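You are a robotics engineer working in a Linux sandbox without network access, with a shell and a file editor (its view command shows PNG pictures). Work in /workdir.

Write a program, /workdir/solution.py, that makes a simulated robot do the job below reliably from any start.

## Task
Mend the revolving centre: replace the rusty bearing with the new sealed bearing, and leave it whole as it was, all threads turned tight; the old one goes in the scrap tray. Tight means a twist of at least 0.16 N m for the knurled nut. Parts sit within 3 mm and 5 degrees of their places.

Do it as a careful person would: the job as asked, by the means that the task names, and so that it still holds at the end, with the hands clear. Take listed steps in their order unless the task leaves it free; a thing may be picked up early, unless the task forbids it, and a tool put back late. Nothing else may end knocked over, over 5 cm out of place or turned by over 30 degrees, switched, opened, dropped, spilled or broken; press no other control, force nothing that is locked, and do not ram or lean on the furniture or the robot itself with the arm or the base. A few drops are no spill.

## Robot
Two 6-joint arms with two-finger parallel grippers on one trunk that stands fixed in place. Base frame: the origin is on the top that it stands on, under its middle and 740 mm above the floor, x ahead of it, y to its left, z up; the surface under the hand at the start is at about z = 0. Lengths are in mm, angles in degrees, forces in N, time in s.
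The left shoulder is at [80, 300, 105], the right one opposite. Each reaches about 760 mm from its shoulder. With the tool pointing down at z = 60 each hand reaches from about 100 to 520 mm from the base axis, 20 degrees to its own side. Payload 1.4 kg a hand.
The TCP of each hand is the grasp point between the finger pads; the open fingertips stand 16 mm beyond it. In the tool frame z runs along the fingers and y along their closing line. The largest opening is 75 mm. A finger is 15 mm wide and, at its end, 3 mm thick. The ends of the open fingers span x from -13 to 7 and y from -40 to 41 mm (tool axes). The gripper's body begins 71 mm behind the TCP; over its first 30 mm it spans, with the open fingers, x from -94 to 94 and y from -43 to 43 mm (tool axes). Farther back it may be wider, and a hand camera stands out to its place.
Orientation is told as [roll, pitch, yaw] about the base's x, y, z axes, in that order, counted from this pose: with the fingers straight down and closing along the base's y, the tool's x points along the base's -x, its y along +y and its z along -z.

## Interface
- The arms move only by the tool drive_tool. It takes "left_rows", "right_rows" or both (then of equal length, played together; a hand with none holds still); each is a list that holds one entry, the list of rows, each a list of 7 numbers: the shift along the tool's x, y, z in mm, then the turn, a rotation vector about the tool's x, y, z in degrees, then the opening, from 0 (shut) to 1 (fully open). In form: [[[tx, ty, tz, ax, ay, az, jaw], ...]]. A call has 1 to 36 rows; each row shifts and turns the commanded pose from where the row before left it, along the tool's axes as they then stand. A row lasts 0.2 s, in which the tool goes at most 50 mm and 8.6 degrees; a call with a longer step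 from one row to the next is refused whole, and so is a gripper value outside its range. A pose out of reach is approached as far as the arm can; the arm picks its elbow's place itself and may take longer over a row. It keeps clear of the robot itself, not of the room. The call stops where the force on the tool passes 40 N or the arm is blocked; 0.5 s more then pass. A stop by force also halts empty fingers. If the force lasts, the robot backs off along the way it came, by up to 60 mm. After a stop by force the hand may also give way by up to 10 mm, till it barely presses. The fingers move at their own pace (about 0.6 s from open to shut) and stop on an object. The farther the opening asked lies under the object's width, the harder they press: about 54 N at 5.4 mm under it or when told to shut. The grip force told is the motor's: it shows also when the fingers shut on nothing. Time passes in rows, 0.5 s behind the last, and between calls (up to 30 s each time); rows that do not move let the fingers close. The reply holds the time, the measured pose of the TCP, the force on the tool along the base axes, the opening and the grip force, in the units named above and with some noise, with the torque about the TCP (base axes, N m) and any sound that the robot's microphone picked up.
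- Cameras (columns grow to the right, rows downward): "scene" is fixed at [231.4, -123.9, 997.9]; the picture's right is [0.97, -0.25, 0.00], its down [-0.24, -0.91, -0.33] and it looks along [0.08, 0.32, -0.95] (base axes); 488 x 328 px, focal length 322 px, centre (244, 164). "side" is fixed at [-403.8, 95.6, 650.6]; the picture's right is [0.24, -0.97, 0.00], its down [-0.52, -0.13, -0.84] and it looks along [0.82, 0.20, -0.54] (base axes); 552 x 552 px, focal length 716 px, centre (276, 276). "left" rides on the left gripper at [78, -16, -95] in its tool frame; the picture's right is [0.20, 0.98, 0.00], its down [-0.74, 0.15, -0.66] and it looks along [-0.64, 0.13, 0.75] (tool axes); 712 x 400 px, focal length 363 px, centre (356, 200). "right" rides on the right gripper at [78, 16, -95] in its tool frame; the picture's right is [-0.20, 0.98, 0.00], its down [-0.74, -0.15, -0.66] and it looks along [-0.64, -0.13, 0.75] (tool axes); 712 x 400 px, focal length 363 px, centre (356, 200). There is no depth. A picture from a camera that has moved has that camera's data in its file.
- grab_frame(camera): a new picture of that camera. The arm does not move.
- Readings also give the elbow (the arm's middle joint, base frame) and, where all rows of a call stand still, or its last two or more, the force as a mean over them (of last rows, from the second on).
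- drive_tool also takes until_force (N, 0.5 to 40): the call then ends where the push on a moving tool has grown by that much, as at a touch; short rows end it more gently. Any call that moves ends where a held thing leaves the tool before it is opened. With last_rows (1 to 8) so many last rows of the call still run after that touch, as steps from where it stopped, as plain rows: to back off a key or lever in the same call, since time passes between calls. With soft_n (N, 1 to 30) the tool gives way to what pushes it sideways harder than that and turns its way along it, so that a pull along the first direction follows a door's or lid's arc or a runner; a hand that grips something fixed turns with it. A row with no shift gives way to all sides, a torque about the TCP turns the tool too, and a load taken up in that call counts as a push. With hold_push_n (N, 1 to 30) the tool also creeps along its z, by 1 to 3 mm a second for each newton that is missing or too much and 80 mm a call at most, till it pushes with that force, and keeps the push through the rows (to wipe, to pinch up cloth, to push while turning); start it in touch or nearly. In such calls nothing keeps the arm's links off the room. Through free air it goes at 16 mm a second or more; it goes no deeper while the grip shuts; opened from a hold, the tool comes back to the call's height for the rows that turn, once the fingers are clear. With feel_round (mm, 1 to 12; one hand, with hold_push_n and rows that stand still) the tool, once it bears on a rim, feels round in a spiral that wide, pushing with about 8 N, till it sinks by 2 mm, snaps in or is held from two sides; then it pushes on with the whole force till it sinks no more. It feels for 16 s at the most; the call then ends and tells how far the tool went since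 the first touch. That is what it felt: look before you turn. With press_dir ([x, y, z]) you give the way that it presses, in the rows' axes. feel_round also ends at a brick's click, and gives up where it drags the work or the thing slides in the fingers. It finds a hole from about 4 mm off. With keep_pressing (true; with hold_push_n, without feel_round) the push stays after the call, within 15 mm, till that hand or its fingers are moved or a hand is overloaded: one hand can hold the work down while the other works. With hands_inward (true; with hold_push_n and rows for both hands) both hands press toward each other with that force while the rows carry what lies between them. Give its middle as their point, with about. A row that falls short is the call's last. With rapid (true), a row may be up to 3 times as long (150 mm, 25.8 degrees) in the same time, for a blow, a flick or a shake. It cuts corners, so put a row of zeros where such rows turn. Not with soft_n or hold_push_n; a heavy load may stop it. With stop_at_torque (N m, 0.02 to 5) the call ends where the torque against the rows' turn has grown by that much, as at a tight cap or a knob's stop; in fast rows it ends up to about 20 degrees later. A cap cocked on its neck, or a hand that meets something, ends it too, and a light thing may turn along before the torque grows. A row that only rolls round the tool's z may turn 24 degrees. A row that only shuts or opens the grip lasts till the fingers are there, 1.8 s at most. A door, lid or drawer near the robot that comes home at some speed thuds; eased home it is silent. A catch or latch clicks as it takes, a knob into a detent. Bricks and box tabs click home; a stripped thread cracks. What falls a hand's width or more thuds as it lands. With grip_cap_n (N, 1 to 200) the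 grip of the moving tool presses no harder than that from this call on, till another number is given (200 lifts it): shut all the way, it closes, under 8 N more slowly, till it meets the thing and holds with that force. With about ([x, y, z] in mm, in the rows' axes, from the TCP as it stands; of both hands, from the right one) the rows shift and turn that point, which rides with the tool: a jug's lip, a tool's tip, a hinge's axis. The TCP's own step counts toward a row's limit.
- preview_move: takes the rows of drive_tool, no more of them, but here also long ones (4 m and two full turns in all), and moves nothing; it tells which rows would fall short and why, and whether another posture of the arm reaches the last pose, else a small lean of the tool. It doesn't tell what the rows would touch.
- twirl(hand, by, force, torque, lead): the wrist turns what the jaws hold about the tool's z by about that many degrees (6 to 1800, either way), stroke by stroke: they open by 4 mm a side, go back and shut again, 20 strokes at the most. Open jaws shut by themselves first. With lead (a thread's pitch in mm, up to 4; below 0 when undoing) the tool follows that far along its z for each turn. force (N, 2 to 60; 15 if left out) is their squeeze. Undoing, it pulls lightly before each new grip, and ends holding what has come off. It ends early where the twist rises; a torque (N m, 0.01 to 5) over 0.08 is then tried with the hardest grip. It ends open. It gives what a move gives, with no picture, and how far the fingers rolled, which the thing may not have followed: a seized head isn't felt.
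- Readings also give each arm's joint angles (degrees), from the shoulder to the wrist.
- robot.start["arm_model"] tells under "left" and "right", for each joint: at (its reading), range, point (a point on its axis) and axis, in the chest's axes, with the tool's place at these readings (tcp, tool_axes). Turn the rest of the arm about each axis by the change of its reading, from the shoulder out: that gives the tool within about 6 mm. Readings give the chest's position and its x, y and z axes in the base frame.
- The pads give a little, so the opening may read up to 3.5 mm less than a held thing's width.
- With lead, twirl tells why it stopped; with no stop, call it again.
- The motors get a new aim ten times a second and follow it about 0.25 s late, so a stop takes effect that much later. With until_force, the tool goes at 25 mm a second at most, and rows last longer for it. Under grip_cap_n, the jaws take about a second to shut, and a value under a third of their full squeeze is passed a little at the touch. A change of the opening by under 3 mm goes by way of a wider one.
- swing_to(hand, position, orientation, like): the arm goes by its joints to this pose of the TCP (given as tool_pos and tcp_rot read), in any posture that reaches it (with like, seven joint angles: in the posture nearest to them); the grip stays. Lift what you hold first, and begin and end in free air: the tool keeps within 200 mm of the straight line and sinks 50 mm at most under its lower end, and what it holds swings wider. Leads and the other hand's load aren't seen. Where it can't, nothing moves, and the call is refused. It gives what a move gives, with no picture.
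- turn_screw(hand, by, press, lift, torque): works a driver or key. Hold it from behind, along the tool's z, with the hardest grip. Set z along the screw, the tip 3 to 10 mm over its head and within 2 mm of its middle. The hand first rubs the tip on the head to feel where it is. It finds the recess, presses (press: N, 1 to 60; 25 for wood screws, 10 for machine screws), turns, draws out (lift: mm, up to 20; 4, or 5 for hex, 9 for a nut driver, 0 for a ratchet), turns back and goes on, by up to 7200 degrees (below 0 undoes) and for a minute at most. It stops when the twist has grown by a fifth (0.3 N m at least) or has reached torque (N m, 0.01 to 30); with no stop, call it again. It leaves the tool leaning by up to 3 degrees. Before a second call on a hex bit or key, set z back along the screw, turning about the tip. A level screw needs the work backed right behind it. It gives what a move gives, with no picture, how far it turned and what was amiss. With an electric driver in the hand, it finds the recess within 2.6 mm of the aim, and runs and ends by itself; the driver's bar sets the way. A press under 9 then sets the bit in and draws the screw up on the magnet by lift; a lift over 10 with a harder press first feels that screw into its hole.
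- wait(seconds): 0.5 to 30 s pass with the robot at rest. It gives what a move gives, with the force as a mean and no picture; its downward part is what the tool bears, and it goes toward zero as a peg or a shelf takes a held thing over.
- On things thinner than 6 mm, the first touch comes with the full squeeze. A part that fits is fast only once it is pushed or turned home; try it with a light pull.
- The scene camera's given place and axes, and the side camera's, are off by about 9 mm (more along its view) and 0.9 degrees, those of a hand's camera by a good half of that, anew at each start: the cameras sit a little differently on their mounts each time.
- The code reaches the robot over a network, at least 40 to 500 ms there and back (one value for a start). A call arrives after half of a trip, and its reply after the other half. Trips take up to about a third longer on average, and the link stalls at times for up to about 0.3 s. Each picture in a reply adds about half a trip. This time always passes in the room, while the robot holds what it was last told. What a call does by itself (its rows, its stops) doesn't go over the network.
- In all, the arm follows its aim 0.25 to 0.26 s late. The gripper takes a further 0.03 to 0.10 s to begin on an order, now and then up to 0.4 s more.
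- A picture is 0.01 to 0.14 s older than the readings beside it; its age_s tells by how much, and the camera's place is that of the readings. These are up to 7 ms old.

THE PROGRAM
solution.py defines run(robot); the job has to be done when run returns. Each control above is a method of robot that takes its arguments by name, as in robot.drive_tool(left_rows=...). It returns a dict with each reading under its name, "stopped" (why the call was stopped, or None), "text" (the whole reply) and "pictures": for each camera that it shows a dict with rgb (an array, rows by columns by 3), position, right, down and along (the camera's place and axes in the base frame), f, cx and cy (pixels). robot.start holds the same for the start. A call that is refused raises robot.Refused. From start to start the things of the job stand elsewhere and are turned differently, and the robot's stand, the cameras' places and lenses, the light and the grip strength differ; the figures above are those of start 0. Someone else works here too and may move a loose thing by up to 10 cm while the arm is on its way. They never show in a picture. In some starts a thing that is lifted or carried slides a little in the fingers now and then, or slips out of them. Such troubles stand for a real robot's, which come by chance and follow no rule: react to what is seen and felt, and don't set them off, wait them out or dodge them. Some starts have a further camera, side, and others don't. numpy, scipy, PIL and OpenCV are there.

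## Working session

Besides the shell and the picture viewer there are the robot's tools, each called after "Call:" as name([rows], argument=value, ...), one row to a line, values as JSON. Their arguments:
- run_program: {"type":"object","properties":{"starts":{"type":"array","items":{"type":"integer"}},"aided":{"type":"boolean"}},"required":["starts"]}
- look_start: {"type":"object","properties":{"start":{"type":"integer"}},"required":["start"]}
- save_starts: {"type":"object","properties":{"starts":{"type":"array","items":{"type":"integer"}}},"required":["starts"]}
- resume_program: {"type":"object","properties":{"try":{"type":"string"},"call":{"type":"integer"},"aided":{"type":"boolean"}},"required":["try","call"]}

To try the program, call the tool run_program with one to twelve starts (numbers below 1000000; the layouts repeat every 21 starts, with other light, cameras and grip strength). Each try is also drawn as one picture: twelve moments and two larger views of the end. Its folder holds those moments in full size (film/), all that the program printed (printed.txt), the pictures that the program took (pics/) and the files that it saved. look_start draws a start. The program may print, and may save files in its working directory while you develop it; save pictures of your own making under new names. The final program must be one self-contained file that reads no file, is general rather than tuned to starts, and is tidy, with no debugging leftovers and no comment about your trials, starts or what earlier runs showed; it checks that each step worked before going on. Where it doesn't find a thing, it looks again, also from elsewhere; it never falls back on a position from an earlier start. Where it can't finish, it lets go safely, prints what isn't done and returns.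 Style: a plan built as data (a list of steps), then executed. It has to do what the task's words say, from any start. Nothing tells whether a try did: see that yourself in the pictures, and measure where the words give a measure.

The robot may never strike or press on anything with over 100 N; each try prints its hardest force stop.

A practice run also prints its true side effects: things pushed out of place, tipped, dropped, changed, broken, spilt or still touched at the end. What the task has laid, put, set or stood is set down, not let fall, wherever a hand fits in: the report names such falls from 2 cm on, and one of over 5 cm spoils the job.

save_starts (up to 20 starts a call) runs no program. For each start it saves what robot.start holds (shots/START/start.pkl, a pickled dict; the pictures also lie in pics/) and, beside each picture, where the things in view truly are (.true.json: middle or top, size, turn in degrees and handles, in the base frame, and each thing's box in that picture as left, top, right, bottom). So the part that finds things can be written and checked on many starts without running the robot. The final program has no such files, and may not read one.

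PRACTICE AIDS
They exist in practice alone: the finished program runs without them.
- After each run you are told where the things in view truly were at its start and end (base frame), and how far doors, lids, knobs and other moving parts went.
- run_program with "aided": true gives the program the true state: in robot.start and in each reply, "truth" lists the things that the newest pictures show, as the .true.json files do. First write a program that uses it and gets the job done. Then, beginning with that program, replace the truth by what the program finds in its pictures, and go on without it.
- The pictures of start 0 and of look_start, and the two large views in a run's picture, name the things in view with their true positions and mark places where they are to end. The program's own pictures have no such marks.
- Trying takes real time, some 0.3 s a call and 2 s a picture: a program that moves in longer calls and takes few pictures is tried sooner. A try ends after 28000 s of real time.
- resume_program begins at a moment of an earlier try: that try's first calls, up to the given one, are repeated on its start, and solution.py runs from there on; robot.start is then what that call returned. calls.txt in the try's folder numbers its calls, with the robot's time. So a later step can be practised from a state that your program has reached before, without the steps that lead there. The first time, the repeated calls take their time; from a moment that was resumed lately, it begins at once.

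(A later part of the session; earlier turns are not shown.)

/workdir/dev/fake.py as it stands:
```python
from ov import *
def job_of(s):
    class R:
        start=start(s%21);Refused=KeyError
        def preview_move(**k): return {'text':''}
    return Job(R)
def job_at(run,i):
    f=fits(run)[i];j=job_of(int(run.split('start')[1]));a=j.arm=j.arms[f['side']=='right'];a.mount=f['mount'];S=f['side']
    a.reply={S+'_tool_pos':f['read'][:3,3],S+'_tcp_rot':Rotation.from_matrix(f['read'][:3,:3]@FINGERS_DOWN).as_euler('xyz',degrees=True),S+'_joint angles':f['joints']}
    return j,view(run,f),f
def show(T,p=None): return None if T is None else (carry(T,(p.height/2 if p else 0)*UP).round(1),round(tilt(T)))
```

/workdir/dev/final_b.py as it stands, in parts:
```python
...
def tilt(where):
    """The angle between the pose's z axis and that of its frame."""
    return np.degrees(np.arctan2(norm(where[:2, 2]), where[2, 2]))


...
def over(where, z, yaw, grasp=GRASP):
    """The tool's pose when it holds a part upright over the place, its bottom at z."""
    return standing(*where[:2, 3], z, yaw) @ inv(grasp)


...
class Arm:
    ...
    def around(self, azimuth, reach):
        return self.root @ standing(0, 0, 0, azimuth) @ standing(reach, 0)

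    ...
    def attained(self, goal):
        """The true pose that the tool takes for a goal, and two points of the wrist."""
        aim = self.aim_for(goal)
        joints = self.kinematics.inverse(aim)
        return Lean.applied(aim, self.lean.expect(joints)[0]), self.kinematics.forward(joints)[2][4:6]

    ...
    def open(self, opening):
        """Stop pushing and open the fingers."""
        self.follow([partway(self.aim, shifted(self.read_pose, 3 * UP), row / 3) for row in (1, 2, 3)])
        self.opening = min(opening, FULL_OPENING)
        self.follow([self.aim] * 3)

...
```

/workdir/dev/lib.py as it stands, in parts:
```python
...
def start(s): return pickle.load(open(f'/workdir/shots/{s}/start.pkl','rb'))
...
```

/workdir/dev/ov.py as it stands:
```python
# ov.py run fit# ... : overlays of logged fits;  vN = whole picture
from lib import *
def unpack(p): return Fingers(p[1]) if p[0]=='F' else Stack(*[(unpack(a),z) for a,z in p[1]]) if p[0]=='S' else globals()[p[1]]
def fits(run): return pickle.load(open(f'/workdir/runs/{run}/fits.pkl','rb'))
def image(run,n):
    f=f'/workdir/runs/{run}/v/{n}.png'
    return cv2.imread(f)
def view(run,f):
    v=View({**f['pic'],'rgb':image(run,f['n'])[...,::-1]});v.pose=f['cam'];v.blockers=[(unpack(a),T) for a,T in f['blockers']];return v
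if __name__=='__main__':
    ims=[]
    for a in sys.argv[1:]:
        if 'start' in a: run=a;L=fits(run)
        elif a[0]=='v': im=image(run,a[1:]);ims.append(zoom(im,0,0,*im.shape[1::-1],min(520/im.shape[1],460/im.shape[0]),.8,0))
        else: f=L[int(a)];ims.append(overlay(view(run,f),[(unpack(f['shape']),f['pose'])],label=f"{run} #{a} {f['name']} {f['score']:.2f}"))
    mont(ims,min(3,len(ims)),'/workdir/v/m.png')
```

```bash
cd /workdir; cat runs/040_start168/printed.txt; tail -60 runs/040_start168/calls.txt; ls runs/040_start168/pics | tail -20
```

```text
Done: find the revolving centre.
Done: unscrew the nut and lay it aside.
Done: lift the cone head off and lay it aside.
Done: put the rusty bearing in the scrap tray.
Setback in 'fit the sealed bearing': the part isn't where it was.
Looking further: the part isn't where it was.
Setback in 'fit the sealed bearing': the hand doesn't come up.
Setback in 'fit the sealed bearing': the hand doesn't come up.
Setback in 'fit the sealed bearing': the hand doesn't come up.
Setback in 'fit the sealed bearing': the place can't be looked at.
Setback in 'fit the sealed bearing': the place can't be looked at.
Setback in 'let go safely': the place can't be looked at.
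Setback in 'let go safely': the place can't be looked at.
Setback in 'let go safely': the place can't be looked at.
Setback in 'let go safely': the place can't be looked at.
Setback in 'let go safely': the place can't be looked at.
Setback in 'let go safely': the place can't be looked at.
Not done: fit the sealed bearing; put the cone head back; put the nut on its thread; turn the nut tight; check that the rusty bearing is still in the tray; take the hand away.
948 1480.6 s preview_move
949 1481.5 s preview_move
950 1483.8 s preview_move
951 1484.7 s preview_move
952 1487.2 s preview_move
953 1490.7 s preview_move
954 1491.6 s preview_move
955 1494.3 s preview_move
956 1496.8 s preview_move
957 1497.7 s preview_move
958 1500.4 s preview_move
959 1502.9 s preview_move
960 1504.0 s preview_move
961 1507.7 s preview_move
962 1508.8 s preview_move
963 1512.3 s preview_move
964 1513.6 s preview_move
965 1518.7 s preview_move
966 1519.6 s preview_move
967 1523.8 s preview_move
968 1525.7 s preview_move
969 1527.5 s preview_move
970 1529.4 s preview_move
971 1531.2 s preview_move
972 1533.0 s preview_move
973 1534.9 s preview_move
974 1538.0 s preview_move
975 1540.3 s preview_move
976 1544.6 s preview_move
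977 1577.2 s drive_tool
978 1582.1 s drive_tool
979 1582.1 s grab_frame
980 1587.8 s drive_tool
981 1587.9 s grab_frame
982 1593.1 s drive_tool
983 1597.0 s drive_tool
984 1600.8 s drive_tool
985 1600.8 s grab_frame
986 1605.8 s drive_tool
987 1609.6 s drive_tool
988 1613.5 s drive_tool
989 1617.0 s drive_tool
990 1620.1 s drive_tool
991 1621.0 s drive_tool
992 1621.9 s drive_tool
993 1622.8 s drive_tool
994 1623.9 s drive_tool
995 1624.8 s drive_tool
996 1626.4 s drive_tool
997 1627.2 s drive_tool
998 1628.1 s drive_tool
999 1628.9 s drive_tool
1000 1629.9 s drive_tool
1001 1630.8 s drive_tool
1002 1632.6 s drive_tool
1003 1633.4 s drive_tool
1004 1634.2 s drive_tool
1005 1634.9 s drive_tool
1006 1635.7 s drive_tool
1007 1636.4 s drive_tool
198_left.json
198_left.png
202_left.json
202_left.png
212_left.json
212_left.png
216_left.json
216_left.png
223_left.json
223_left.png
230_left.json
230_left.png
233_left.json
233_left.png
235_scene.json
235_scene.png
597_right.json
597_right.png
895_right.json
895_right.png
```

View /workdir/runs/040_start168/film.png

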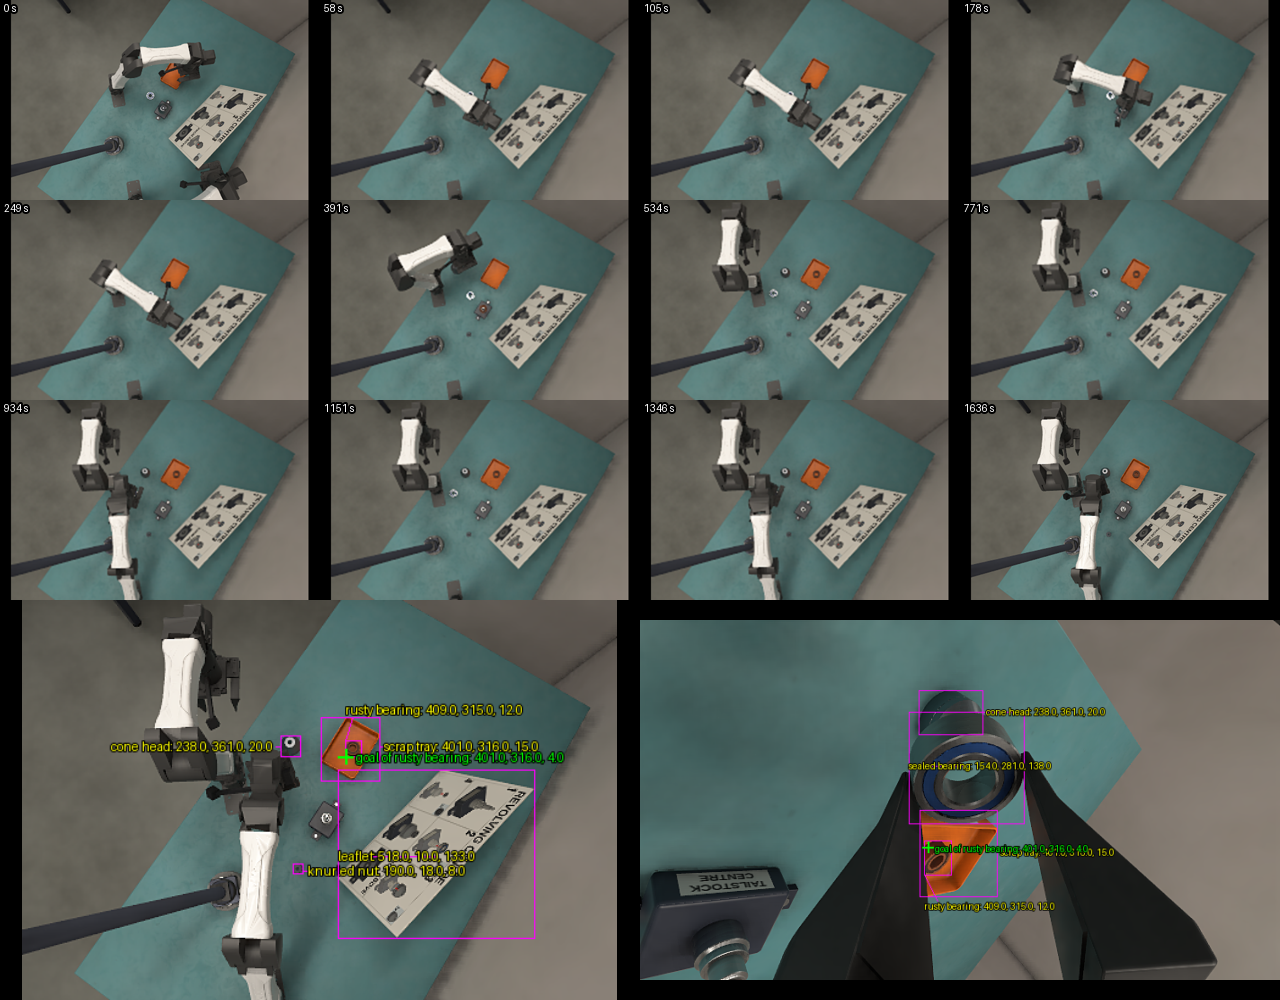

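```bash
cd /workdir; grep -v preview runs/040_start168/calls.txt | sed -n '200,260p' | tr '\n' ';'; ls runs/040_start168/film; cat dev/model.py dev/e13.py dev/e14.py; cat runs/040_start168/pics/895_right.json
```

```text
987 1609.6 s drive_tool;988 1613.5 s drive_tool;989 1617.0 s drive_tool;990 1620.1 s drive_tool;991 1621.0 s drive_tool;992 1621.9 s drive_tool;993 1622.8 s drive_tool;994 1623.9 s drive_tool;995 1624.8 s drive_tool;996 1626.4 s drive_tool;997 1627.2 s drive_tool;998 1628.1 s drive_tool;999 1628.9 s drive_tool;1000 1629.9 s drive_tool;1001 1630.8 s drive_tool;1002 1632.6 s drive_tool;1003 1633.4 s drive_tool;1004 1634.2 s drive_tool;1005 1634.9 s drive_tool;1006 1635.7 s drive_tool;1007 1636.4 s drive_tool;00_0s.png
01_58s.png
02_105s.png
03_178s.png
04_249s.png
05_391s.png
06_534s.png
07_771s.png
08_934s.png
09_1151s.png
10_1346s.png
11_1636s.png
MODEL={'left': {'at': [0.56, 25.35, 0.0, 73.59, 81.55, 89.33, 0.8], 'range': [[-148.0, 173.0], [-88.0, 118.0], [0.0, 0.0], [2.0, 175.0], [-88.0, 88.0], [2.0, 178.0], [-118.0, 118.0]], 'point': [[60.0, 300.0, -40.9], [80.0, 299.8, 0.0], [80.0, 299.8, 0.0], [193.0, 298.7, 238.6], [444.4, 296.2, 259.8], [483.2, 295.8, 185.5], [443.4, 295.8, 150.5]], 'axis': [[0.0, 0.0, -1.0], [0.0098, 1.0, 0.0], [0.0, 0.0, 0.0], [0.0098, 1.0, 0.0], [0.0098, 1.0, 0.0], [0.9999, -0.0098, -0.0086], [0.0088, 0.0116, 0.9999]], 'slides': [False, False, False, False, False, False, False], 'tcp': [398.3, 294.1, 19.9], 'tool_axes': [[-1.0, -0.0041, 0.0088], [-0.0042, 0.9999, -0.0116], [-0.0088, -0.0116, -0.9999]]}, 'right': {'at': [0.46, 25.18, 0.0, 75.33, 80.06, 89.41, 0.79], 'range': [[-148.0, 173.0], [-88.0, 118.0], [0.0, 0.0], [2.0, 175.0], [-88.0, 88.0], [2.0, 178.0], [-118.0, 118.0]], 'point': [[60.0, -300.0, -40.9], [80.0, -299.8,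 0.0], [80.0, -299.8, 0.0], [192.3, -298.9, 239.0], [444.1, -296.9, 253.3], [482.9, -296.6, 178.9], [443.1, -296.5, 144.0]], 'axis': [[0.0, 0.0, 1.0], [-0.0081, 1.0, 0.0], [0.0, 0.0, 0.0], [-0.0081, 1.0, 0.0], [-0.0081, 1.0, 0.0], [-0.9999, -0.0081, 0.0098], [-0.0098, 0.0102, -0.9999]], 'slides': [False, False, False, False, False, False, False], 'tcp': [397.8, -294.9, 13.5], 'tool_axes': [[-0.9999, 0.0057, 0.0099], [0.0058, 0.9999, 0.0102], [-0.0098, 0.0102, -0.9999]]}}

def run(robot):
    robot.start['arm_model']=MODEL
    robot.start['pictures']={c:robot.grab_frame(camera=c)['pictures'][c] for c in('left','right','scene')}
    job=Job(robot);c=standing(361.5,200.6,0,51)
    for p in(FOOT,SPINDLE,RUSTY): job.places[p]=shifted(c,SEATS.get(p,0)*UP)
    job.places.update({NUT:standing(299,331),SEALED:standing(229,244),TRAY:standing(460,441,0,-143),LEAFLET:standing(609,56,0,-148)})
    job.fallen.add(CONE)
    for step in PLAN[2:3]: attempt(job,*step)

TRIES=3
def run(robot):
    robot.start['arm_model']=MODEL
    robot.start['pictures']={c:robot.grab_frame(camera=c)['pictures'][c] for c in('left','right','scene')}
    job=Job(robot);c=standing(215,300,0,-90)
    for p in(FOOT,SPINDLE,SEALED,CONE): job.places[p]=shifted(c,SEATS.get(p,0)*UP)
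    job.places.update({LEAFLET:standing(484,408,0,-94)})
    job.fallen.add(NUT)
    for step in PLAN[6:7]: attempt(job,*step)
GUARD=130
{"position": [68.2, 122.2, 217.8], "right": [-0.6964, 0.6513, 0.3014], "down": [0.5103, 0.1541, 0.8461], "along": [0.5046, 0.743, -0.4396], "f": 363.0, "cx": 356.0, "cy": 200.0, "age_s": 0.021}
```

```bash
cd /workdir
cat > solution.py <<'E'
def run(robot):
    print(robot.start['text'])
    print({k:v for k,v in robot.start.items() if k not in('text','pictures','truth')})
E
```

```text
(no output)
```

Call:
resume_program(try="040_start168", call=995)

```text
start 168: the program ran to its end; ended at 1625 s after 0 calls; force stops 0; side effects: tc bearing is still touched; picture: runs/041_start168/film.png
truly, at the start (base frame, mm): sealed bearing middle [240.0, 224.0, 8.0], turned 142.0 degrees; cone head middle [293.0, 131.0, 79.0], turned -135.0 degrees; knurled nut middle [293.0, 131.0, 108.0], turned -135.0 degrees; scrap top [401.0, 318.0, 4.0], turned -132.0 degrees; scrap tray middle [401.0, 318.0, 15.0], turned -132.0 degrees; leaflet middle [518.0, 10.0, 133.0], turned -147.0 degrees
truly, at the end (base frame, mm): sealed bearing middle [151.0, 262.0, 122.0], turned 147.0 degrees; cone head middle [238.0, 361.0, 20.0], turned -70.0 degrees; knurled nut middle [190.0, 18.0, 8.0], turned -102.0 degrees; rusty bearing middle [409.0, 315.0, 12.0], turned -96.0 degrees; scrap top [401.0, 316.0, 4.0], turned -133.0 degrees; scrap tray middle [401.0, 316.0, 15.0], turned -133.0 degrees; leaflet middle [518.0, 10.0, 133.0], turned -147.0 degrees
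 15.0
right_joint angles: [76.0, 45.8, 0.0, 42.3, 61.8, 88.4, 75.5]
right_elbow: [111.2, -95.9, 289.9]
right joints allow a turn about the tool's z of: [0.0, -20.0]
chest position: [-0.1, 0.3, 105.0]
chest axes: [[1.0, 0.0, 0.0], [0.0, 1.0, 0.0], [0.0, 0.0, 1.0]]
{'stopped': None, 't': 1624.8, 'left_tool_pos': [88.0, 458.0, 152.1], 'left_tcp_rot': [-3.4, -1.6, 79.9], 'left_ft_force': [0.5, -0.2, -0.2], 'left_wrist_torque': [0.03, 0.0, 0.01], 'left_grip_width': 74.9, 'left_grasp_force': 0.1, 'left_joint angles': [-82.7, -15.8, 0.0, 111.8, 82.5, 86.5, -2.8], 'left_elbow': [52.7, 249.7, 360.9], 'right_tool_pos': [150.7, 256.9, 144.3], 'right_tcp_rot': [29.5, -5.9, -0.7], 'right_ft_force': [2.1, 6.7, 1.1], 'right_wrist_torque': [-0.06, -0.04, -0.01], 'right_grip_width': 42.8, 'right_grasp_force': 15.0, 'right_joint angles': [76.0, 45.8, 0.0, 42.3, 61.8, 88.4, 75.5], 'right_elbow': [111.2, -95.9, 289.9], "right joints allow a turn about the tool's z of": [0.0, -20.0], 'chest position': [-0.1, 0.3, 105.0], 'chest axes': [[1.0, 0.0, 0.0], [0.0, 1.0, 0.0], [0.0, 0.0, 1.0]], 'arm_model': {'left': {'at': [0.65, 25.15, 0.0, 76.42, 79.14, 89.3, 0.83], 'range': [[-148.0, 173.0], [-88.0, 118.0], [0.0, 0.0], [2.0, 175.0], [-88.0, 88.0], [2.0, 178.0], [-118.0, 118.0]], 'point': [[60.0, 300.0, -40.9], [80.0, 299.7, 0.0], [80.0, 299.7, 0.0], [192.2, 298.5, 239.0], [444.2, 295.6, 248.7], [482.8, 295.2, 174.2], [442.9, 295.2, 139.4]], 'axis': [[0.0, 0.0, -1.0], [0.0114, 0.9999, 0.0], [0.0, 0.0, 0.0], [0.0114, 0.9999, 0.0], [0.0114, 0.9999, 0.0], [0.9999, -0.0114, -0.0123], [0.0124, 0.012, 0.9999]], 'slides': [False, False, False, False, False, False, False], 'tcp': [397.3, 293.5, 8.9], 'tool_axes': [[-0.9999, -0.0031, 0.0124], [-0.0032, 0.9999, -0.012], [-0.0124, -0.012, -0.9999]]}, 'right':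 {'at': [12.01, 25.56, 0.0, 74.05, 81.47, 89.48, 11.58], 'range': [[-148.0, 173.0], [-88.0, 118.0], [0.0, 0.0], [2.0, 175.0], [-88.0, 88.0], [2.0, 178.0], [-118.0, 118.0]], 'point': [[60.0, -300.0, -40.9], [79.6, -295.8, 0.0], [79.6, -295.8, 0.0], [191.0, -272.1, 238.2], [437.0, -219.8, 256.5], [474.3, -211.9, 181.7], [435.0, -219.9, 147.2]], 'axis': [[0.0, 0.0, 1.0], [-0.208, 0.9781, 0.0], [0.0, 0.0, 0.0], [-0.208, 0.9781, 0.0], [-0.208, 0.9781, 0.0], [-0.978, -0.208, 0.0189], [-0.0204, 0.005, -0.9998]], 'slides': [False, False, False, False, False, False, False], 'tcp': [388.3, -219.6, 17.1], 'tool_axes': [[-0.9998, -0.0075, 0.0204], [-0.0074, 1.0, 0.0052], [-0.0204, 0.005, -0.9998]]}}}
```

```bash
cd /workdir; head -30 runs/041_start168/printed.txt | cut -c1-400; grep -h -o "would meet[^']*" -r runs/03[6-9]*/printed.txt | sort | uniq -c | head; grep -h "would meet" -r runs/0[23]*/printed.txt | head -5 | cut -c1-500
```

```text
t: 1624.8
left_tool_pos: [88.0, 458.0, 152.1]
left_tcp_rot: [-3.4, -1.6, 79.9]
left_ft_force: [0.5, -0.2, -0.2]
left_wrist_torque: [0.03, 0.0, 0.01]
left_grip_width: 74.9
left_grasp_force: 0.1
left_joint angles: [-82.7, -15.8, 0.0, 111.8, 82.5, 86.5, -2.8]
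left_elbow: [52.7, 249.7, 360.9]
right_tool_pos: [150.7, 256.9, 144.3]
right_tcp_rot: [29.5, -5.9, -0.7]
right_ft_force: [2.1, 6.7, 1.1]
right_wrist_torque: [-0.06, -0.04, -0.01]
right_grip_width: 42.8
right_grasp_force: 15.0
right_joint angles: [76.0, 45.8, 0.0, 42.3, 61.8, 88.4, 75.5]
right_elbow: [111.2, -95.9, 289.9]
right joints allow a turn about the tool's z of: [0.0, -20.0]
chest position: [-0.1, 0.3, 105.0]
chest axes: [[1.0, 0.0, 0.0], [0.0, 1.0, 0.0], [0.0, 0.0, 1.0]]
{'stopped': None, 't': 1624.8, 'left_tool_pos': [88.0, 458.0, 152.1], 'left_tcp_rot': [-3.4, -1.6, 79.9], 'left_ft_force': [0.5, -0.2, -0.2], 'left_wrist_torque': [0.03, 0.0, 0.01], 'left_grip_width': 74.9, 'left_grasp_force': 0.1, 'left_joint angles': [-82.7, -15.8, 0.0, 111.8, 82.5, 86.5, -2.8], 'left_elbow': [52.7, 249.7, 360.9], 'right_tool_pos': [150.7, 256.9, 144.3], 'right_tcp_rot': [29.5, 
     16 would meet the robot
      1 would meet" not in self.robot.preview_move(**self.rows(aims))["text"]
  c198 t534 r settle<close_on 17 [ 125.7 -188.8   50.1] [ 1.6 42.3 70.5] F [0.7 0.6 0.7] Tz -0.02 w 74.9 0.1 {'right hand out of reach, approached as far as the arm can': "row 3 (row 3: the arm would meet the robot's body; short by 4.0 mm and 2.0 degrees)"}
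  c349 t602 r rise<travel 9 [ 124.8 -190.1   49.9] [ 1.6 42.  70.8] F [ 2.3  2.9 -1.5] Tz 0.01 w 74.9 0.1 {'right hand out of reach, approached as far as the arm can': "row 1 (row 1: the arm would meet the robot's body; short by 8.0 mm and 4.0 degrees)"}
  c350 t603 r rise<travel 9 [ 124.8 -190.2   49.9] [ 1.6 42.  70.8] F [ 1.6  2.1 -0.2] Tz -0.01 w 74.9 0.0 {'right hand out of reach, approached as far as the arm can': "row 1 (row 1: the arm would meet the robot's body; short by 11.0 mm and 5.0 degrees)"}
  c351 t604 r rise<travel 9 [ 124.7 -190.2   49.9] [ 1.6 42.  70.8] F [ 0.9  2.6 -0.1] Tz -0.04 w 74.9 0.0 {'right hand out of reach, approached as far as the arm can': "row 1 (row 1: the arm would meet the robot's body; short by 11.0 mm and 5.0 degrees)"}
  c352 t605 r rise<travel 9 [ 124.7 -190.3   49.9] [ 1.6 42.  70.8] F [ 1.9  2.1 -0.6] Tz -0.02 w 74.9 0.0 {'right hand out of reach, approached as far as the arm can': "row 1 (row 1: the arm would meet the robot's body; short by 11.0 mm and 5.0 degrees)"}
```

Call:
resume_program(try="040_start168", call=990)

```text
start 168: the program ran to its end; ended at 1620 s after 0 calls; force stops 0; side effects: tc bearing is still touched; picture: runs/042_start168/film.png
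truly, at the start (base frame, mm): sealed bearing middle [240.0, 224.0, 8.0], turned 142.0 degrees; cone head middle [293.0, 131.0, 79.0], turned -135.0 degrees; knurled nut middle [293.0, 131.0, 108.0], turned -135.0 degrees; scrap top [401.0, 318.0, 4.0], turned -132.0 degrees; scrap tray middle [401.0, 318.0, 15.0], turned -132.0 degrees; leaflet middle [518.0, 10.0, 133.0], turned -147.0 degrees
truly, at the end (base frame, mm): sealed bearing middle [152.0, 260.0, 69.0], turned 146.0 degrees; cone head middle [238.0, 361.0, 20.0], turned -70.0 degrees; knurled nut middle [190.0, 18.0, 8.0], turned -102.0 degrees; rusty bearing middle [409.0, 315.0, 12.0], turned -96.0 degrees; scrap top [401.0, 316.0, 4.0], turned -133.0 degrees; scrap tray middle [401.0, 316.0, 15.0], turned -133.0 degrees; leaflet middle [518.0, 10.0, 133.0], turned -147.0 degrees
: 15.0
right_joint angles: [76.0, 54.0, 0.0, 37.1, 65.9, 88.8, 75.3]
right_elbow: [116.2, -71.9, 260.9]
right joints allow a turn about the tool's z of: [0.0, -10.0]
chest position: [-0.1, 0.3, 105.0]
chest axes: [[1.0, 0.0, 0.0], [0.0, 1.0, 0.0], [0.0, 0.0, 1.0]]
{'stopped': None, 't': 1620.1, 'left_tool_pos': [88.0, 458.0, 152.1], 'left_tcp_rot': [-3.4, -1.6, 79.9], 'left_ft_force': [0.5, -0.2, -0.2], 'left_wrist_torque': [0.03, 0.0, 0.01], 'left_grip_width': 74.9, 'left_grasp_force': 0.1, 'left_joint angles': [-82.7, -15.8, 0.0, 111.8, 82.5, 86.5, -2.8], 'left_elbow': [52.7, 249.7, 360.9], 'right_tool_pos': [151.1, 257.3, 90.7], 'right_tcp_rot': [22.6, -4.6, 0.0], 'right_ft_force': [1.2, 3.1, -0.5], 'right_wrist_torque': [-0.05, -0.04, -0.01], 'right_grip_width': 42.8, 'right_grasp_force': 15.0, 'right_joint angles': [76.0, 54.0, 0.0, 37.1, 65.9, 88.8, 75.3], 'right_elbow': [116.2, -71.9, 260.9], "right joints allow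 a turn about the tool's z of": [0.0, -10.0], 'chest position': [-0.1, 0.3, 105.0], 'chest axes': [[1.0, 0.0, 0.0], [0.0, 1.0, 0.0], [0.0, 0.0, 1.0]], 'arm_model': {'left': {'at': [0.65, 25.15, 0.0, 76.42, 79.14, 89.3, 0.83], 'range': [[-148.0, 173.0], [-88.0, 118.0], [0.0, 0.0], [2.0, 175.0], [-88.0, 88.0], [2.0, 178.0], [-118.0, 118.0]], 'point': [[60.0, 300.0, -40.9], [80.0, 299.7, 0.0], [80.0, 299.7, 0.0], [192.2, 298.5, 239.0], [444.2, 295.6, 248.7], [482.8, 295.2, 174.2], [442.9, 295.2, 139.4]], 'axis': [[0.0, 0.0, -1.0], [0.0114, 0.9999, 0.0], [0.0, 0.0, 0.0], [0.0114, 0.9999, 0.0], [0.0114, 0.9999, 0.0], [0.9999, -0.0114, -0.0123], [0.0124, 0.012, 0.9999]], 'slides': [False, False, False, False, False, False, False], 'tcp': [397.3, 293.5, 8.9], 'tool_axes': [[-0.9999, -0.0031, 0.0124], [-0.0032, 0.9999, -0.012], [-0.0124, -0.012, -0.9999]]}, 'right': {'at': [12.01, 25.56, 0.0, 74.05, 81.47, 89.48, 11.58], 'range': [[-148.0, 173.0], [-88.0, 118.0], [0.0, 0.0], [2.0, 175.0], [-88.0, 88.0], [2.0, 178.0], [-118.0, 118.0]], 'point': [[60.0, -300.0, -40.9], [79.6, -295.8, 0.0], [79.6, -295.8, 0.0], [191.0, -272.1, 238.2], [437.0, -219.8, 256.5], [474.3, -211.9, 181.7], [435.0, -219.9, 147.2]], 'axis': [[0.0, 0.0, 1.0], [-0.208, 0.9781, 0.0], [0.0, 0.0, 0.0], [-0.208, 0.9781, 0.0], [-0.208, 0.9781, 0.0], [-0.978, -0.208, 0.0189], [-0.0204, 0.005, -0.9998]], 'slides': [False, False, False, False, False, False, False], 'tcp': [388.3, -219.6, 17.1], 'tool_axes': [[-0.9998, -0.0075, 0.0204], [-0.0074, 1.0, 0.0052], [-0.0204, 0.005, -0.9998]]}}}
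```

```bash
cd /workdir; cp dev/final_b.py solution.py; cp -r src src_040; cd dev; cat > d41.py <<'E'
from fake import *
import re
j=job_of(0)
for a in j.arms:
  for z in (136,156):
    for r in (118,130,160,250,400,480,520,540,560):
        out=[]
        for t in (-130,-120,-110,-90,-45,0,45,90,110,120,130):
            try: T=a.attained(over(a.around(10,r),z,10+t))[0];out.append('%3.0f'%(180-tilt(T)))
            except Setback: out.append('  -')
        print(a.side,z,r,*out)
  break
n=m=0;full=0;sett=0
for f in glob.glob('/workdir/runs/03[139]_*/printed.txt'):
    L=[l.split() for l in open(f) if re.match(r'\s+(c\d+ |fit)',l)]
    names=[l[3] if l[0][0]=='c' else 'fit' for l in L]
    for i,x in enumerate(names):
        if x.startswith('rise'):
            n+=1
            if names[i-1]==x: m+=1;print(f[14:26],' '.join(L[i-1])[:90])
        if x.startswith('settle') and names[i-1]!=x:
            sett+=1
            if names[i+1]==x==names[i+2]:
                full+=1
                if full<25: print('FULL',f[14:26],' '.join(L[i+2])[:120])
print(n,m,sett,full)
E
python3 d41.py | cut -c1-170 | head -90
```

```text
left 136 118   -   -   -  20   8   6   8  20   -   -   -
left 136 130   -   -  18  12   5   3   5  12  18   -   -
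left 136 160   9   8   6   4   0   0   0   4   6   8  10
left 136 250   -   0   0   0   0   0   0   0   0   0   -
left 136 400   -   2   3   4   7   9   7   4   3   2   -
left 136 480   -   9  10  12  18  20  18  12  10  10   -
left 136 520   -   -  16  18  24  26  24  18  16   -   -
left 136 540   -   -  18  20  26  30  26  20  18   -   -
left 136 560   -   -  20  24  30  34  30  24  20   -   -
left 156 118   -   -   -   -  18  16  18   -   -   -   -
left 156 130   -   -   -  22  14  12  14  22   -   -   -
left 156 160  16  16  14  12   7   6   7  12  14  16  18
left 156 250   -   3   3   2   3   3   3   2   3   3   -
left 156 400   -   6   6   7  10  12  10   7   6   6   -
left 156 480   -  12  14  16  20  22  20  16  14  12   -
left 156 520   -   -  18  20  26  28  26  20  18   -   -
left 156 540   -   -  20  24  30  32  30  24  20   -   -
left 156 560   -   -  24  26  34  36  34  26  24   -   -
039_start155 c3 t11 r rise<travel 4 [ 397.6 -294.7 144.2] [ 0.5 -1.3 -0.2] F [ 0.5 0.4 -1.1] Tz -0.01 w
039_start155 c288 t648 l rise<pick_up 13 [351. 132. 136.6] [ 0. -0.5 -30.5] F [-1.1 0.4 -5.4] Tz -0.04 
FULL 033_start133 c29 t106 l settle<close_on 16 [365.5 200.7 118.4] [ -0.7 -0.4 -108. ] F [-1.8 1.6 -1.1] Tz -0.02 w 45.8 0.0
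033_start133 c145 t445 l rise<pick_up 1 [367.2 200.6 139.6] [ -0.7 -0.1 -18.2] F [ 0.3 0.2 -5.1] Tz 0.0
033_start133 c146 t446 l rise<pick_up 1 [367.5 200.8 143.6] [ -0.6 -0.9 -18.1] F [ 0.1 0.1 -7.2] Tz 0.0
033_start133 c166 t496 l rise<pick_up 12 [274.3 80.5 139.3] [ -0.1 0.6 -46.1] F [ 0. 0.3 -6.3] Tz 0.04 
033_start133 c208 t591 l rise<look_at 11 [507.2 322.6 134.7] [ 0. -13.9 2.9] F [-0.5 0.8 -2.7] Tz -0.02
033_start133 c228 t638 l rise<pick_up 12 [248.7 164.6 143.7] [ -0.8 0.6 -66. ] F [ 0.5 0.7 -3.5] Tz -0.
FULL 033_start133 c234 t657 l settle<mount 16 [365.5 202.7 133.8] [ -0.5 0.7 -17.9] F [ 3.8 -1.1 1.5] Tz -0.03 w 41.1 14.1
033_start133 c270 t736 l rise<pick_up 12 [260.1 391.6 144. ] [ 0.4 1.2 24. ] F [ 0.9 -1.1 -5.3] Tz 0.04
FULL 033_start133 c276 t756 l settle<mount 16 [362.5 202. 133.9] [ -0.4 0.9 -17.9] F [-0.1 0.4 -4.4] Tz -0.04 w 54.4 15.7
FULL 033_start133 c324 t850 l settle<mount 16 [363.8 199.5 135.3] [ 0.8 1. 72.1] F [ 0.9 -0.1 -1.8] Tz 0.01 w 24.7 41.2
033_start129 c1 t4 l rise<travel 4 [397.7 293.4 144. ] [-0.7 -2. 0.1] F [ 0. 0.2 -1.6] Tz -0.01 w 74.8 
033_start129 c128 t385 l rise<look_at 11 [164.5 -48.2 143.5] [ -2.9 -3.7 -73.2] F [ 0.7 -0.3 -2.5] Tz -
033_start129 c139 t416 l rise<pick_up 1 [266.5 50.7 138.1] [ -2.8 0.1 -50.5] F [-1.1 1.4 -7.1] Tz 0.02 
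033_start129 c145 t422 l rise<travel 1 [326.6 166.8 143.6] [ -2.5 1.1 -26.5] F [-2.9 1.9 -5.9] Tz 0.02 
033_start129 c158 t442 l rise<look_at 12 [365.6 146.7 142.5] [ -2.5 -1.1 -17. ] F [ 0.3 0. -1.7] Tz 0.0
033_start129 c170 t477 l rise<pick_up 1 [264.5 53.4 143.6] [ -2.8 -0.3 -50. ] F [-1.6 0.6 -2.6] Tz 0.03
FULL 033_start129 c227 t566 r settle<close_on 16 [ 120.3 -189. 18.2] [ 0.2 5.1 18.6] F [-0.8 -0.4 4.9] Tz 0.01 w 75.1 0.0
FULL 033_start129 c231 t579 r settle<close_on 16 [ 120.7 -188.2 18.3] [-0.2 5. 19. ] F [-2.9 -1.8 7.4] Tz 0.08 w 75.1 0.0
033_start129 c233 t586 r rise<pick_up 12 [ 128.8 -180.9 135.9] [ 3.4 -3.8 17.7] F [ 0.5 -1. -3.7] Tz 0.
033_start129 c269 t676 l rise<pick_up 12 [193.8 59.6 141.6] [ -2.5 -2. -141.4] F [ 0.6 1. -3.2] Tz -0.0
FULL 033_start129 c275 t695 l settle<mount 16 [263.5 55.7 134.9] [ -2.1 2.4 -50.6] F [ 0.5 1. -1.4] Tz -0.02 w 41.8 15.0
033_start129 c312 t768 l rise<pick_up 12 [366.7 145.7 136.1] [ -2.5 -0.6 -15.9] F [-0.2 0.6 -6.3] Tz 0.
FULL 033_start129 c318 t786 l settle<mount 16 [261.9 55.2 134.7] [ -2.9 1.3 -50.7] F [-1. 1.7 -6.2] Tz 0.01 w 54.8 18.6
033_start129 c353 t859 l rise<pick_up 12 [167.4 -50.3 139.9] [ -2.8 -3.8 -72. ] F [ 0. -0.6 -2. ] Tz -0
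FULL 033_start129 c359 t879 l settle<mount 16 [267.2 52.7 138.2] [ 0.5 2.9 39.8] F [-1.5 0.6 -1.4] Tz 0.02 w 24.7 41.3
039_start151 c166 t451 l rise<look_at 12 [329. 120.7 142.2] [-0.3 0.6 -4.4] F [-0.8 -0.3 -2.4] Tz 0.02 
FULL 039_start151 c243 t645 l settle<close_on 16 [217.1 110.5 17.2] [ -0.7 3.9 -49.3] F [-1.7 1.3 1.2] Tz 0.0 w 75.1 0.1
FULL 039_start151 c247 t658 l settle<close_on 16 [218.1 110.1 17. ] [ -0.8 3.2 -49.2] F [-2.4 0.2 4.8] Tz 0.04 w 75.0 0.0
039_start151 c249 t666 l rise<pick_up 13 [226.7 100.4 135.2] [ -0.4 1.4 -49.7] F [ 0.2 0.3 -2.1] Tz 0.0
FULL 039_start151 c255 t684 l settle<mount 16 [264. 252.7 133.5] [ -0.7 3.8 -12.9] F [-0.7 -0.3 -1.2] Tz 0.04 w 41.5 17.6
039_start151 c326 t878 l rise<pick_up 11 [246.7 46.7 136.1] [ -3.8 -2.9 -140.6] F [-1.9 1.5 -6.1] Tz -0
039_start151 c364 t979 l rise<pick_up 12 [238.6 36.7 128.9] [ -0.3 1.5 -55.6] F [ 0.6 0.7 -6. ] Tz -0.0
039_start151 c365 t980 l rise<pick_up 1 [238.3 37.5 141.4] [ -0.4 -0.3 -55.6] F [-0.4 -0.5 -5. ] Tz -0.
FULL 039_start151 c371 t999 l settle<mount 16 [263.8 253.7 132.2] [ 0.1 3. -12.7] F [ 1.5 -0.7 -4.1] Tz 0.04 w 54.7 16.2
FULL 039_start151 c412 t1072 l settle<close_on 16 [331.9 391.4 16.8] [ 0.8 3.4 39.1] F [ 0.8 -0.6 2.4] Tz 0.0 w 74.9 0.0
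039_start151 c414 t1078 l rise<pick_up 13 [331.2 390.2 137.9] [ 0.7 3.1 39.1] F [-0.4 -0.4 -3.2] Tz -0.
033_start127 c1 t4 l rise<travel 4 [398.7 293.8 144.9] [-0.5 -1.9 0. ] F [ 0.4 -0.3 -2.6] Tz -0.01 w 74
039_start159 c180 t468 l rise<look_at 12 [273.2 537.3 141.4] [ 0.9 0.2 48.2] F [ 0.4 -0.6 -1.9] Tz 0.0 
FULL 039_start159 c352 t604 l settle<close_on 16 [154.8 221.4 26.8] [ 0.4 29.8 -28.4] F [0.2 0.6 3. ] Tz -0.02 w 74.6 0.0
039_start159 c354 t610 l rise<pick_up 11 [146.4 219.5 139.6] [ -1.3 -5.7 -28.1] F [ 0.3 1.6 -3.1] Tz -0
039_start159 c385 t667 l rise<pick_up 13 [220.2 25.3 138. ] [ 0.3 0.4 -60.1] F [ 0.4 -0.1 -2.4] Tz -0.0
039_start159 c428 t750 l rise<pick_up 13 [170.4 471. 143.5] [ 0.4 3.9 47.2] F [-0.1 -0.6 -5.8] Tz -0.02
039_start159 c469 t833 l rise<pick_up 13 [273. 163. 145.4] [ 0.3 3. -33.3] F [ 0.9 0.5 -2.2] Tz -0.01 w
FULL 039_start159 c475 t851 l settle<mount 16 [214.5 294.3 132.3] [ 3.1 0.3 90. ] F [0.7 0. 0. ] Tz 0.0 w 24.6 44.8
039_start150 c3 t10 r rise<travel 3 [ 387. -219.5 144.8] [ 1.1 -1.9 0.4] F [-0.4 -0.3 -1.4] Tz 0.02 w 7
039_start150 c141 t407 l rise<pick_up 1 [267.1 50.5 140.2] [ -2.9 -0.5 -50.5] F [-1.4 1.4 -5.7] Tz 0.04
039_start150 c147 t412 l rise<travel 1 [323. 166.9 143.9] [ -2.7 1.5 -26.8] F [-1.6 1.3 -6. ] Tz 0.02 w
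039_start150 c160 t431 l rise<look_at 12 [362.7 147.3 142.6] [ -2.8 -1.2 -17.1] F [-1.1 0. -1. ] Tz -0.
039_start150 c171 t460 l rise<pick_up 1 [263.4 53.7 143.4] [ -2.7 -0.2 -50.3] F [-0.1 0.2 -3.8] Tz 0.01
FULL 039_start150 c230 t542 r settle<close_on 16 [ 124.4 -186.7 17.7] [ 0.3 3.5 19. ] F [0.5 0.4 2.2] Tz 0.02 w 74.8 0.0
039_start150 c249 t575 r rise<travel 12 [165.7 28.7 138.3] [ 0.8 -1.5 132. ] F [-0.4 0.1 -2.6] Tz -0.01
039_start150 c270 t626 l rise<pick_up 13 [161.9 54.4 143.1] [ -3.2 -1.2 -127.8] F [ 0.5 0.8 -3.1] Tz -0
039_start150 c316 t708 l rise<look_at 7 [363.8 148.2 139.9] [ -2.8 -1.4 -15.8] F [ 0. -0.4 -2.5] Tz 0.0
039_start150 c331 t746 l rise<pick_up 13 [363.3 147.4 133. ] [ -2.4 -0.2 -16.4] F [-0.4 1.2 -7.5] Tz -0
FULL 039_start150 c337 t763 l settle<mount 16 [261.7 55.5 135.1] [ -2.8 1.2 -50.8] F [-2.1 2.4 -7.3] Tz -0.01 w 54.6 19.1
039_start150 c366 t815 l rise<look_at 7 [172.2 -45.9 140.2] [ -2.9 -3.9 -72.3] F [ 0.6 0.2 -1.9] Tz -0.
039_start150 c390 t867 r rise<pick_up 13 [ 237.9 -121.9 142.7] [ 2.3 3.5 44.5] F [ 0.3 0.8 -3. ] Tz 0.0
039_start150 c426 t936 l rise<pick_up 13 [162.1 -20.8 142.3] [ -2.6 -2.1 -82.1] F [ 0.8 -0.5 -2.5] Tz -
FULL 039_start150 c432 t955 l settle<mount 16 [266.8 51.7 140.1] [ 0.3 2.7 40. ] F [-0.9 0.6 -0.6] Tz -0.02 w 25.1 39.7
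FULL 039_start150 c507 t1119 l settle<close_on 16 [267.1 51.5 125.1] [ 0.6 2.8 40.2] F [-1.4 1.9 -1.8] Tz 0.02 w 45.7 0.0
033_start125 c162 t508 r rise<pick_up 12 [ 240.2 -248. 141.4] [-0.2 2.6 5.6] F [ 0. -0.9 -6.2] Tz 0.04 
033_start125 c192 t584 l rise<pick_up 12 [146.7 -20.8 146.2] [ -0.7 -3. -74.2] F [ 0.8 0.6 -1.3] Tz -0.
033_start125 c217 t662 l rise<pick_up 12 [212.3 -28.6 141.6] [ -0.8 -3.6 -64.8] F [ 0. 0.6 -6.1] Tz -0.
033_start125 c278 t807 l rise<pick_up 12 [324. 114.3 140.4] [ -0.9 -1.6 -14.7] F [-1.2 1.3 -3.3] Tz 0.0
033_start125 c317 t899 l rise<pick_up 12 [259.6 24.2 136.7] [ -0.5 -2.4 -53.7] F [-0.8 0.6 -5.8] Tz 0.0
033_start125 c318 t900 l rise<pick_up 2 [258.2 25.8 144.9] [ -0.5 -2.9 -53.8] F [ 0.9 -0.6 -5.7] Tz -0.
033_start132 c1 t4 l rise<travel 3 [395.8 293. 144.3] [-0.7 -1.6 0.1] F [-0.7 0.2 -1.5] Tz 0.01 w 75.1 
FULL 033_start132 c192 t532 l settle<close_on 16 [285. 63.8 18.6] [ 1. -2.3 -46.1] F [-0.3 1.6 1. ] Tz -0.01 w 74.5 0.0
033_start132 c194 t539 l rise<pick_up 12 [287.3 62.9 137.8] [ 0.9 -0.9 -46.2] F [-0.5 0.8 -2.1] Tz -0.0
033_start132 c249 t662 l rise<pick_up 12 [189.2 148.4 142.7] [ 0.6 -1.2 -49.5] F [ 0.9 0.7 -6.5] Tz -0.
```

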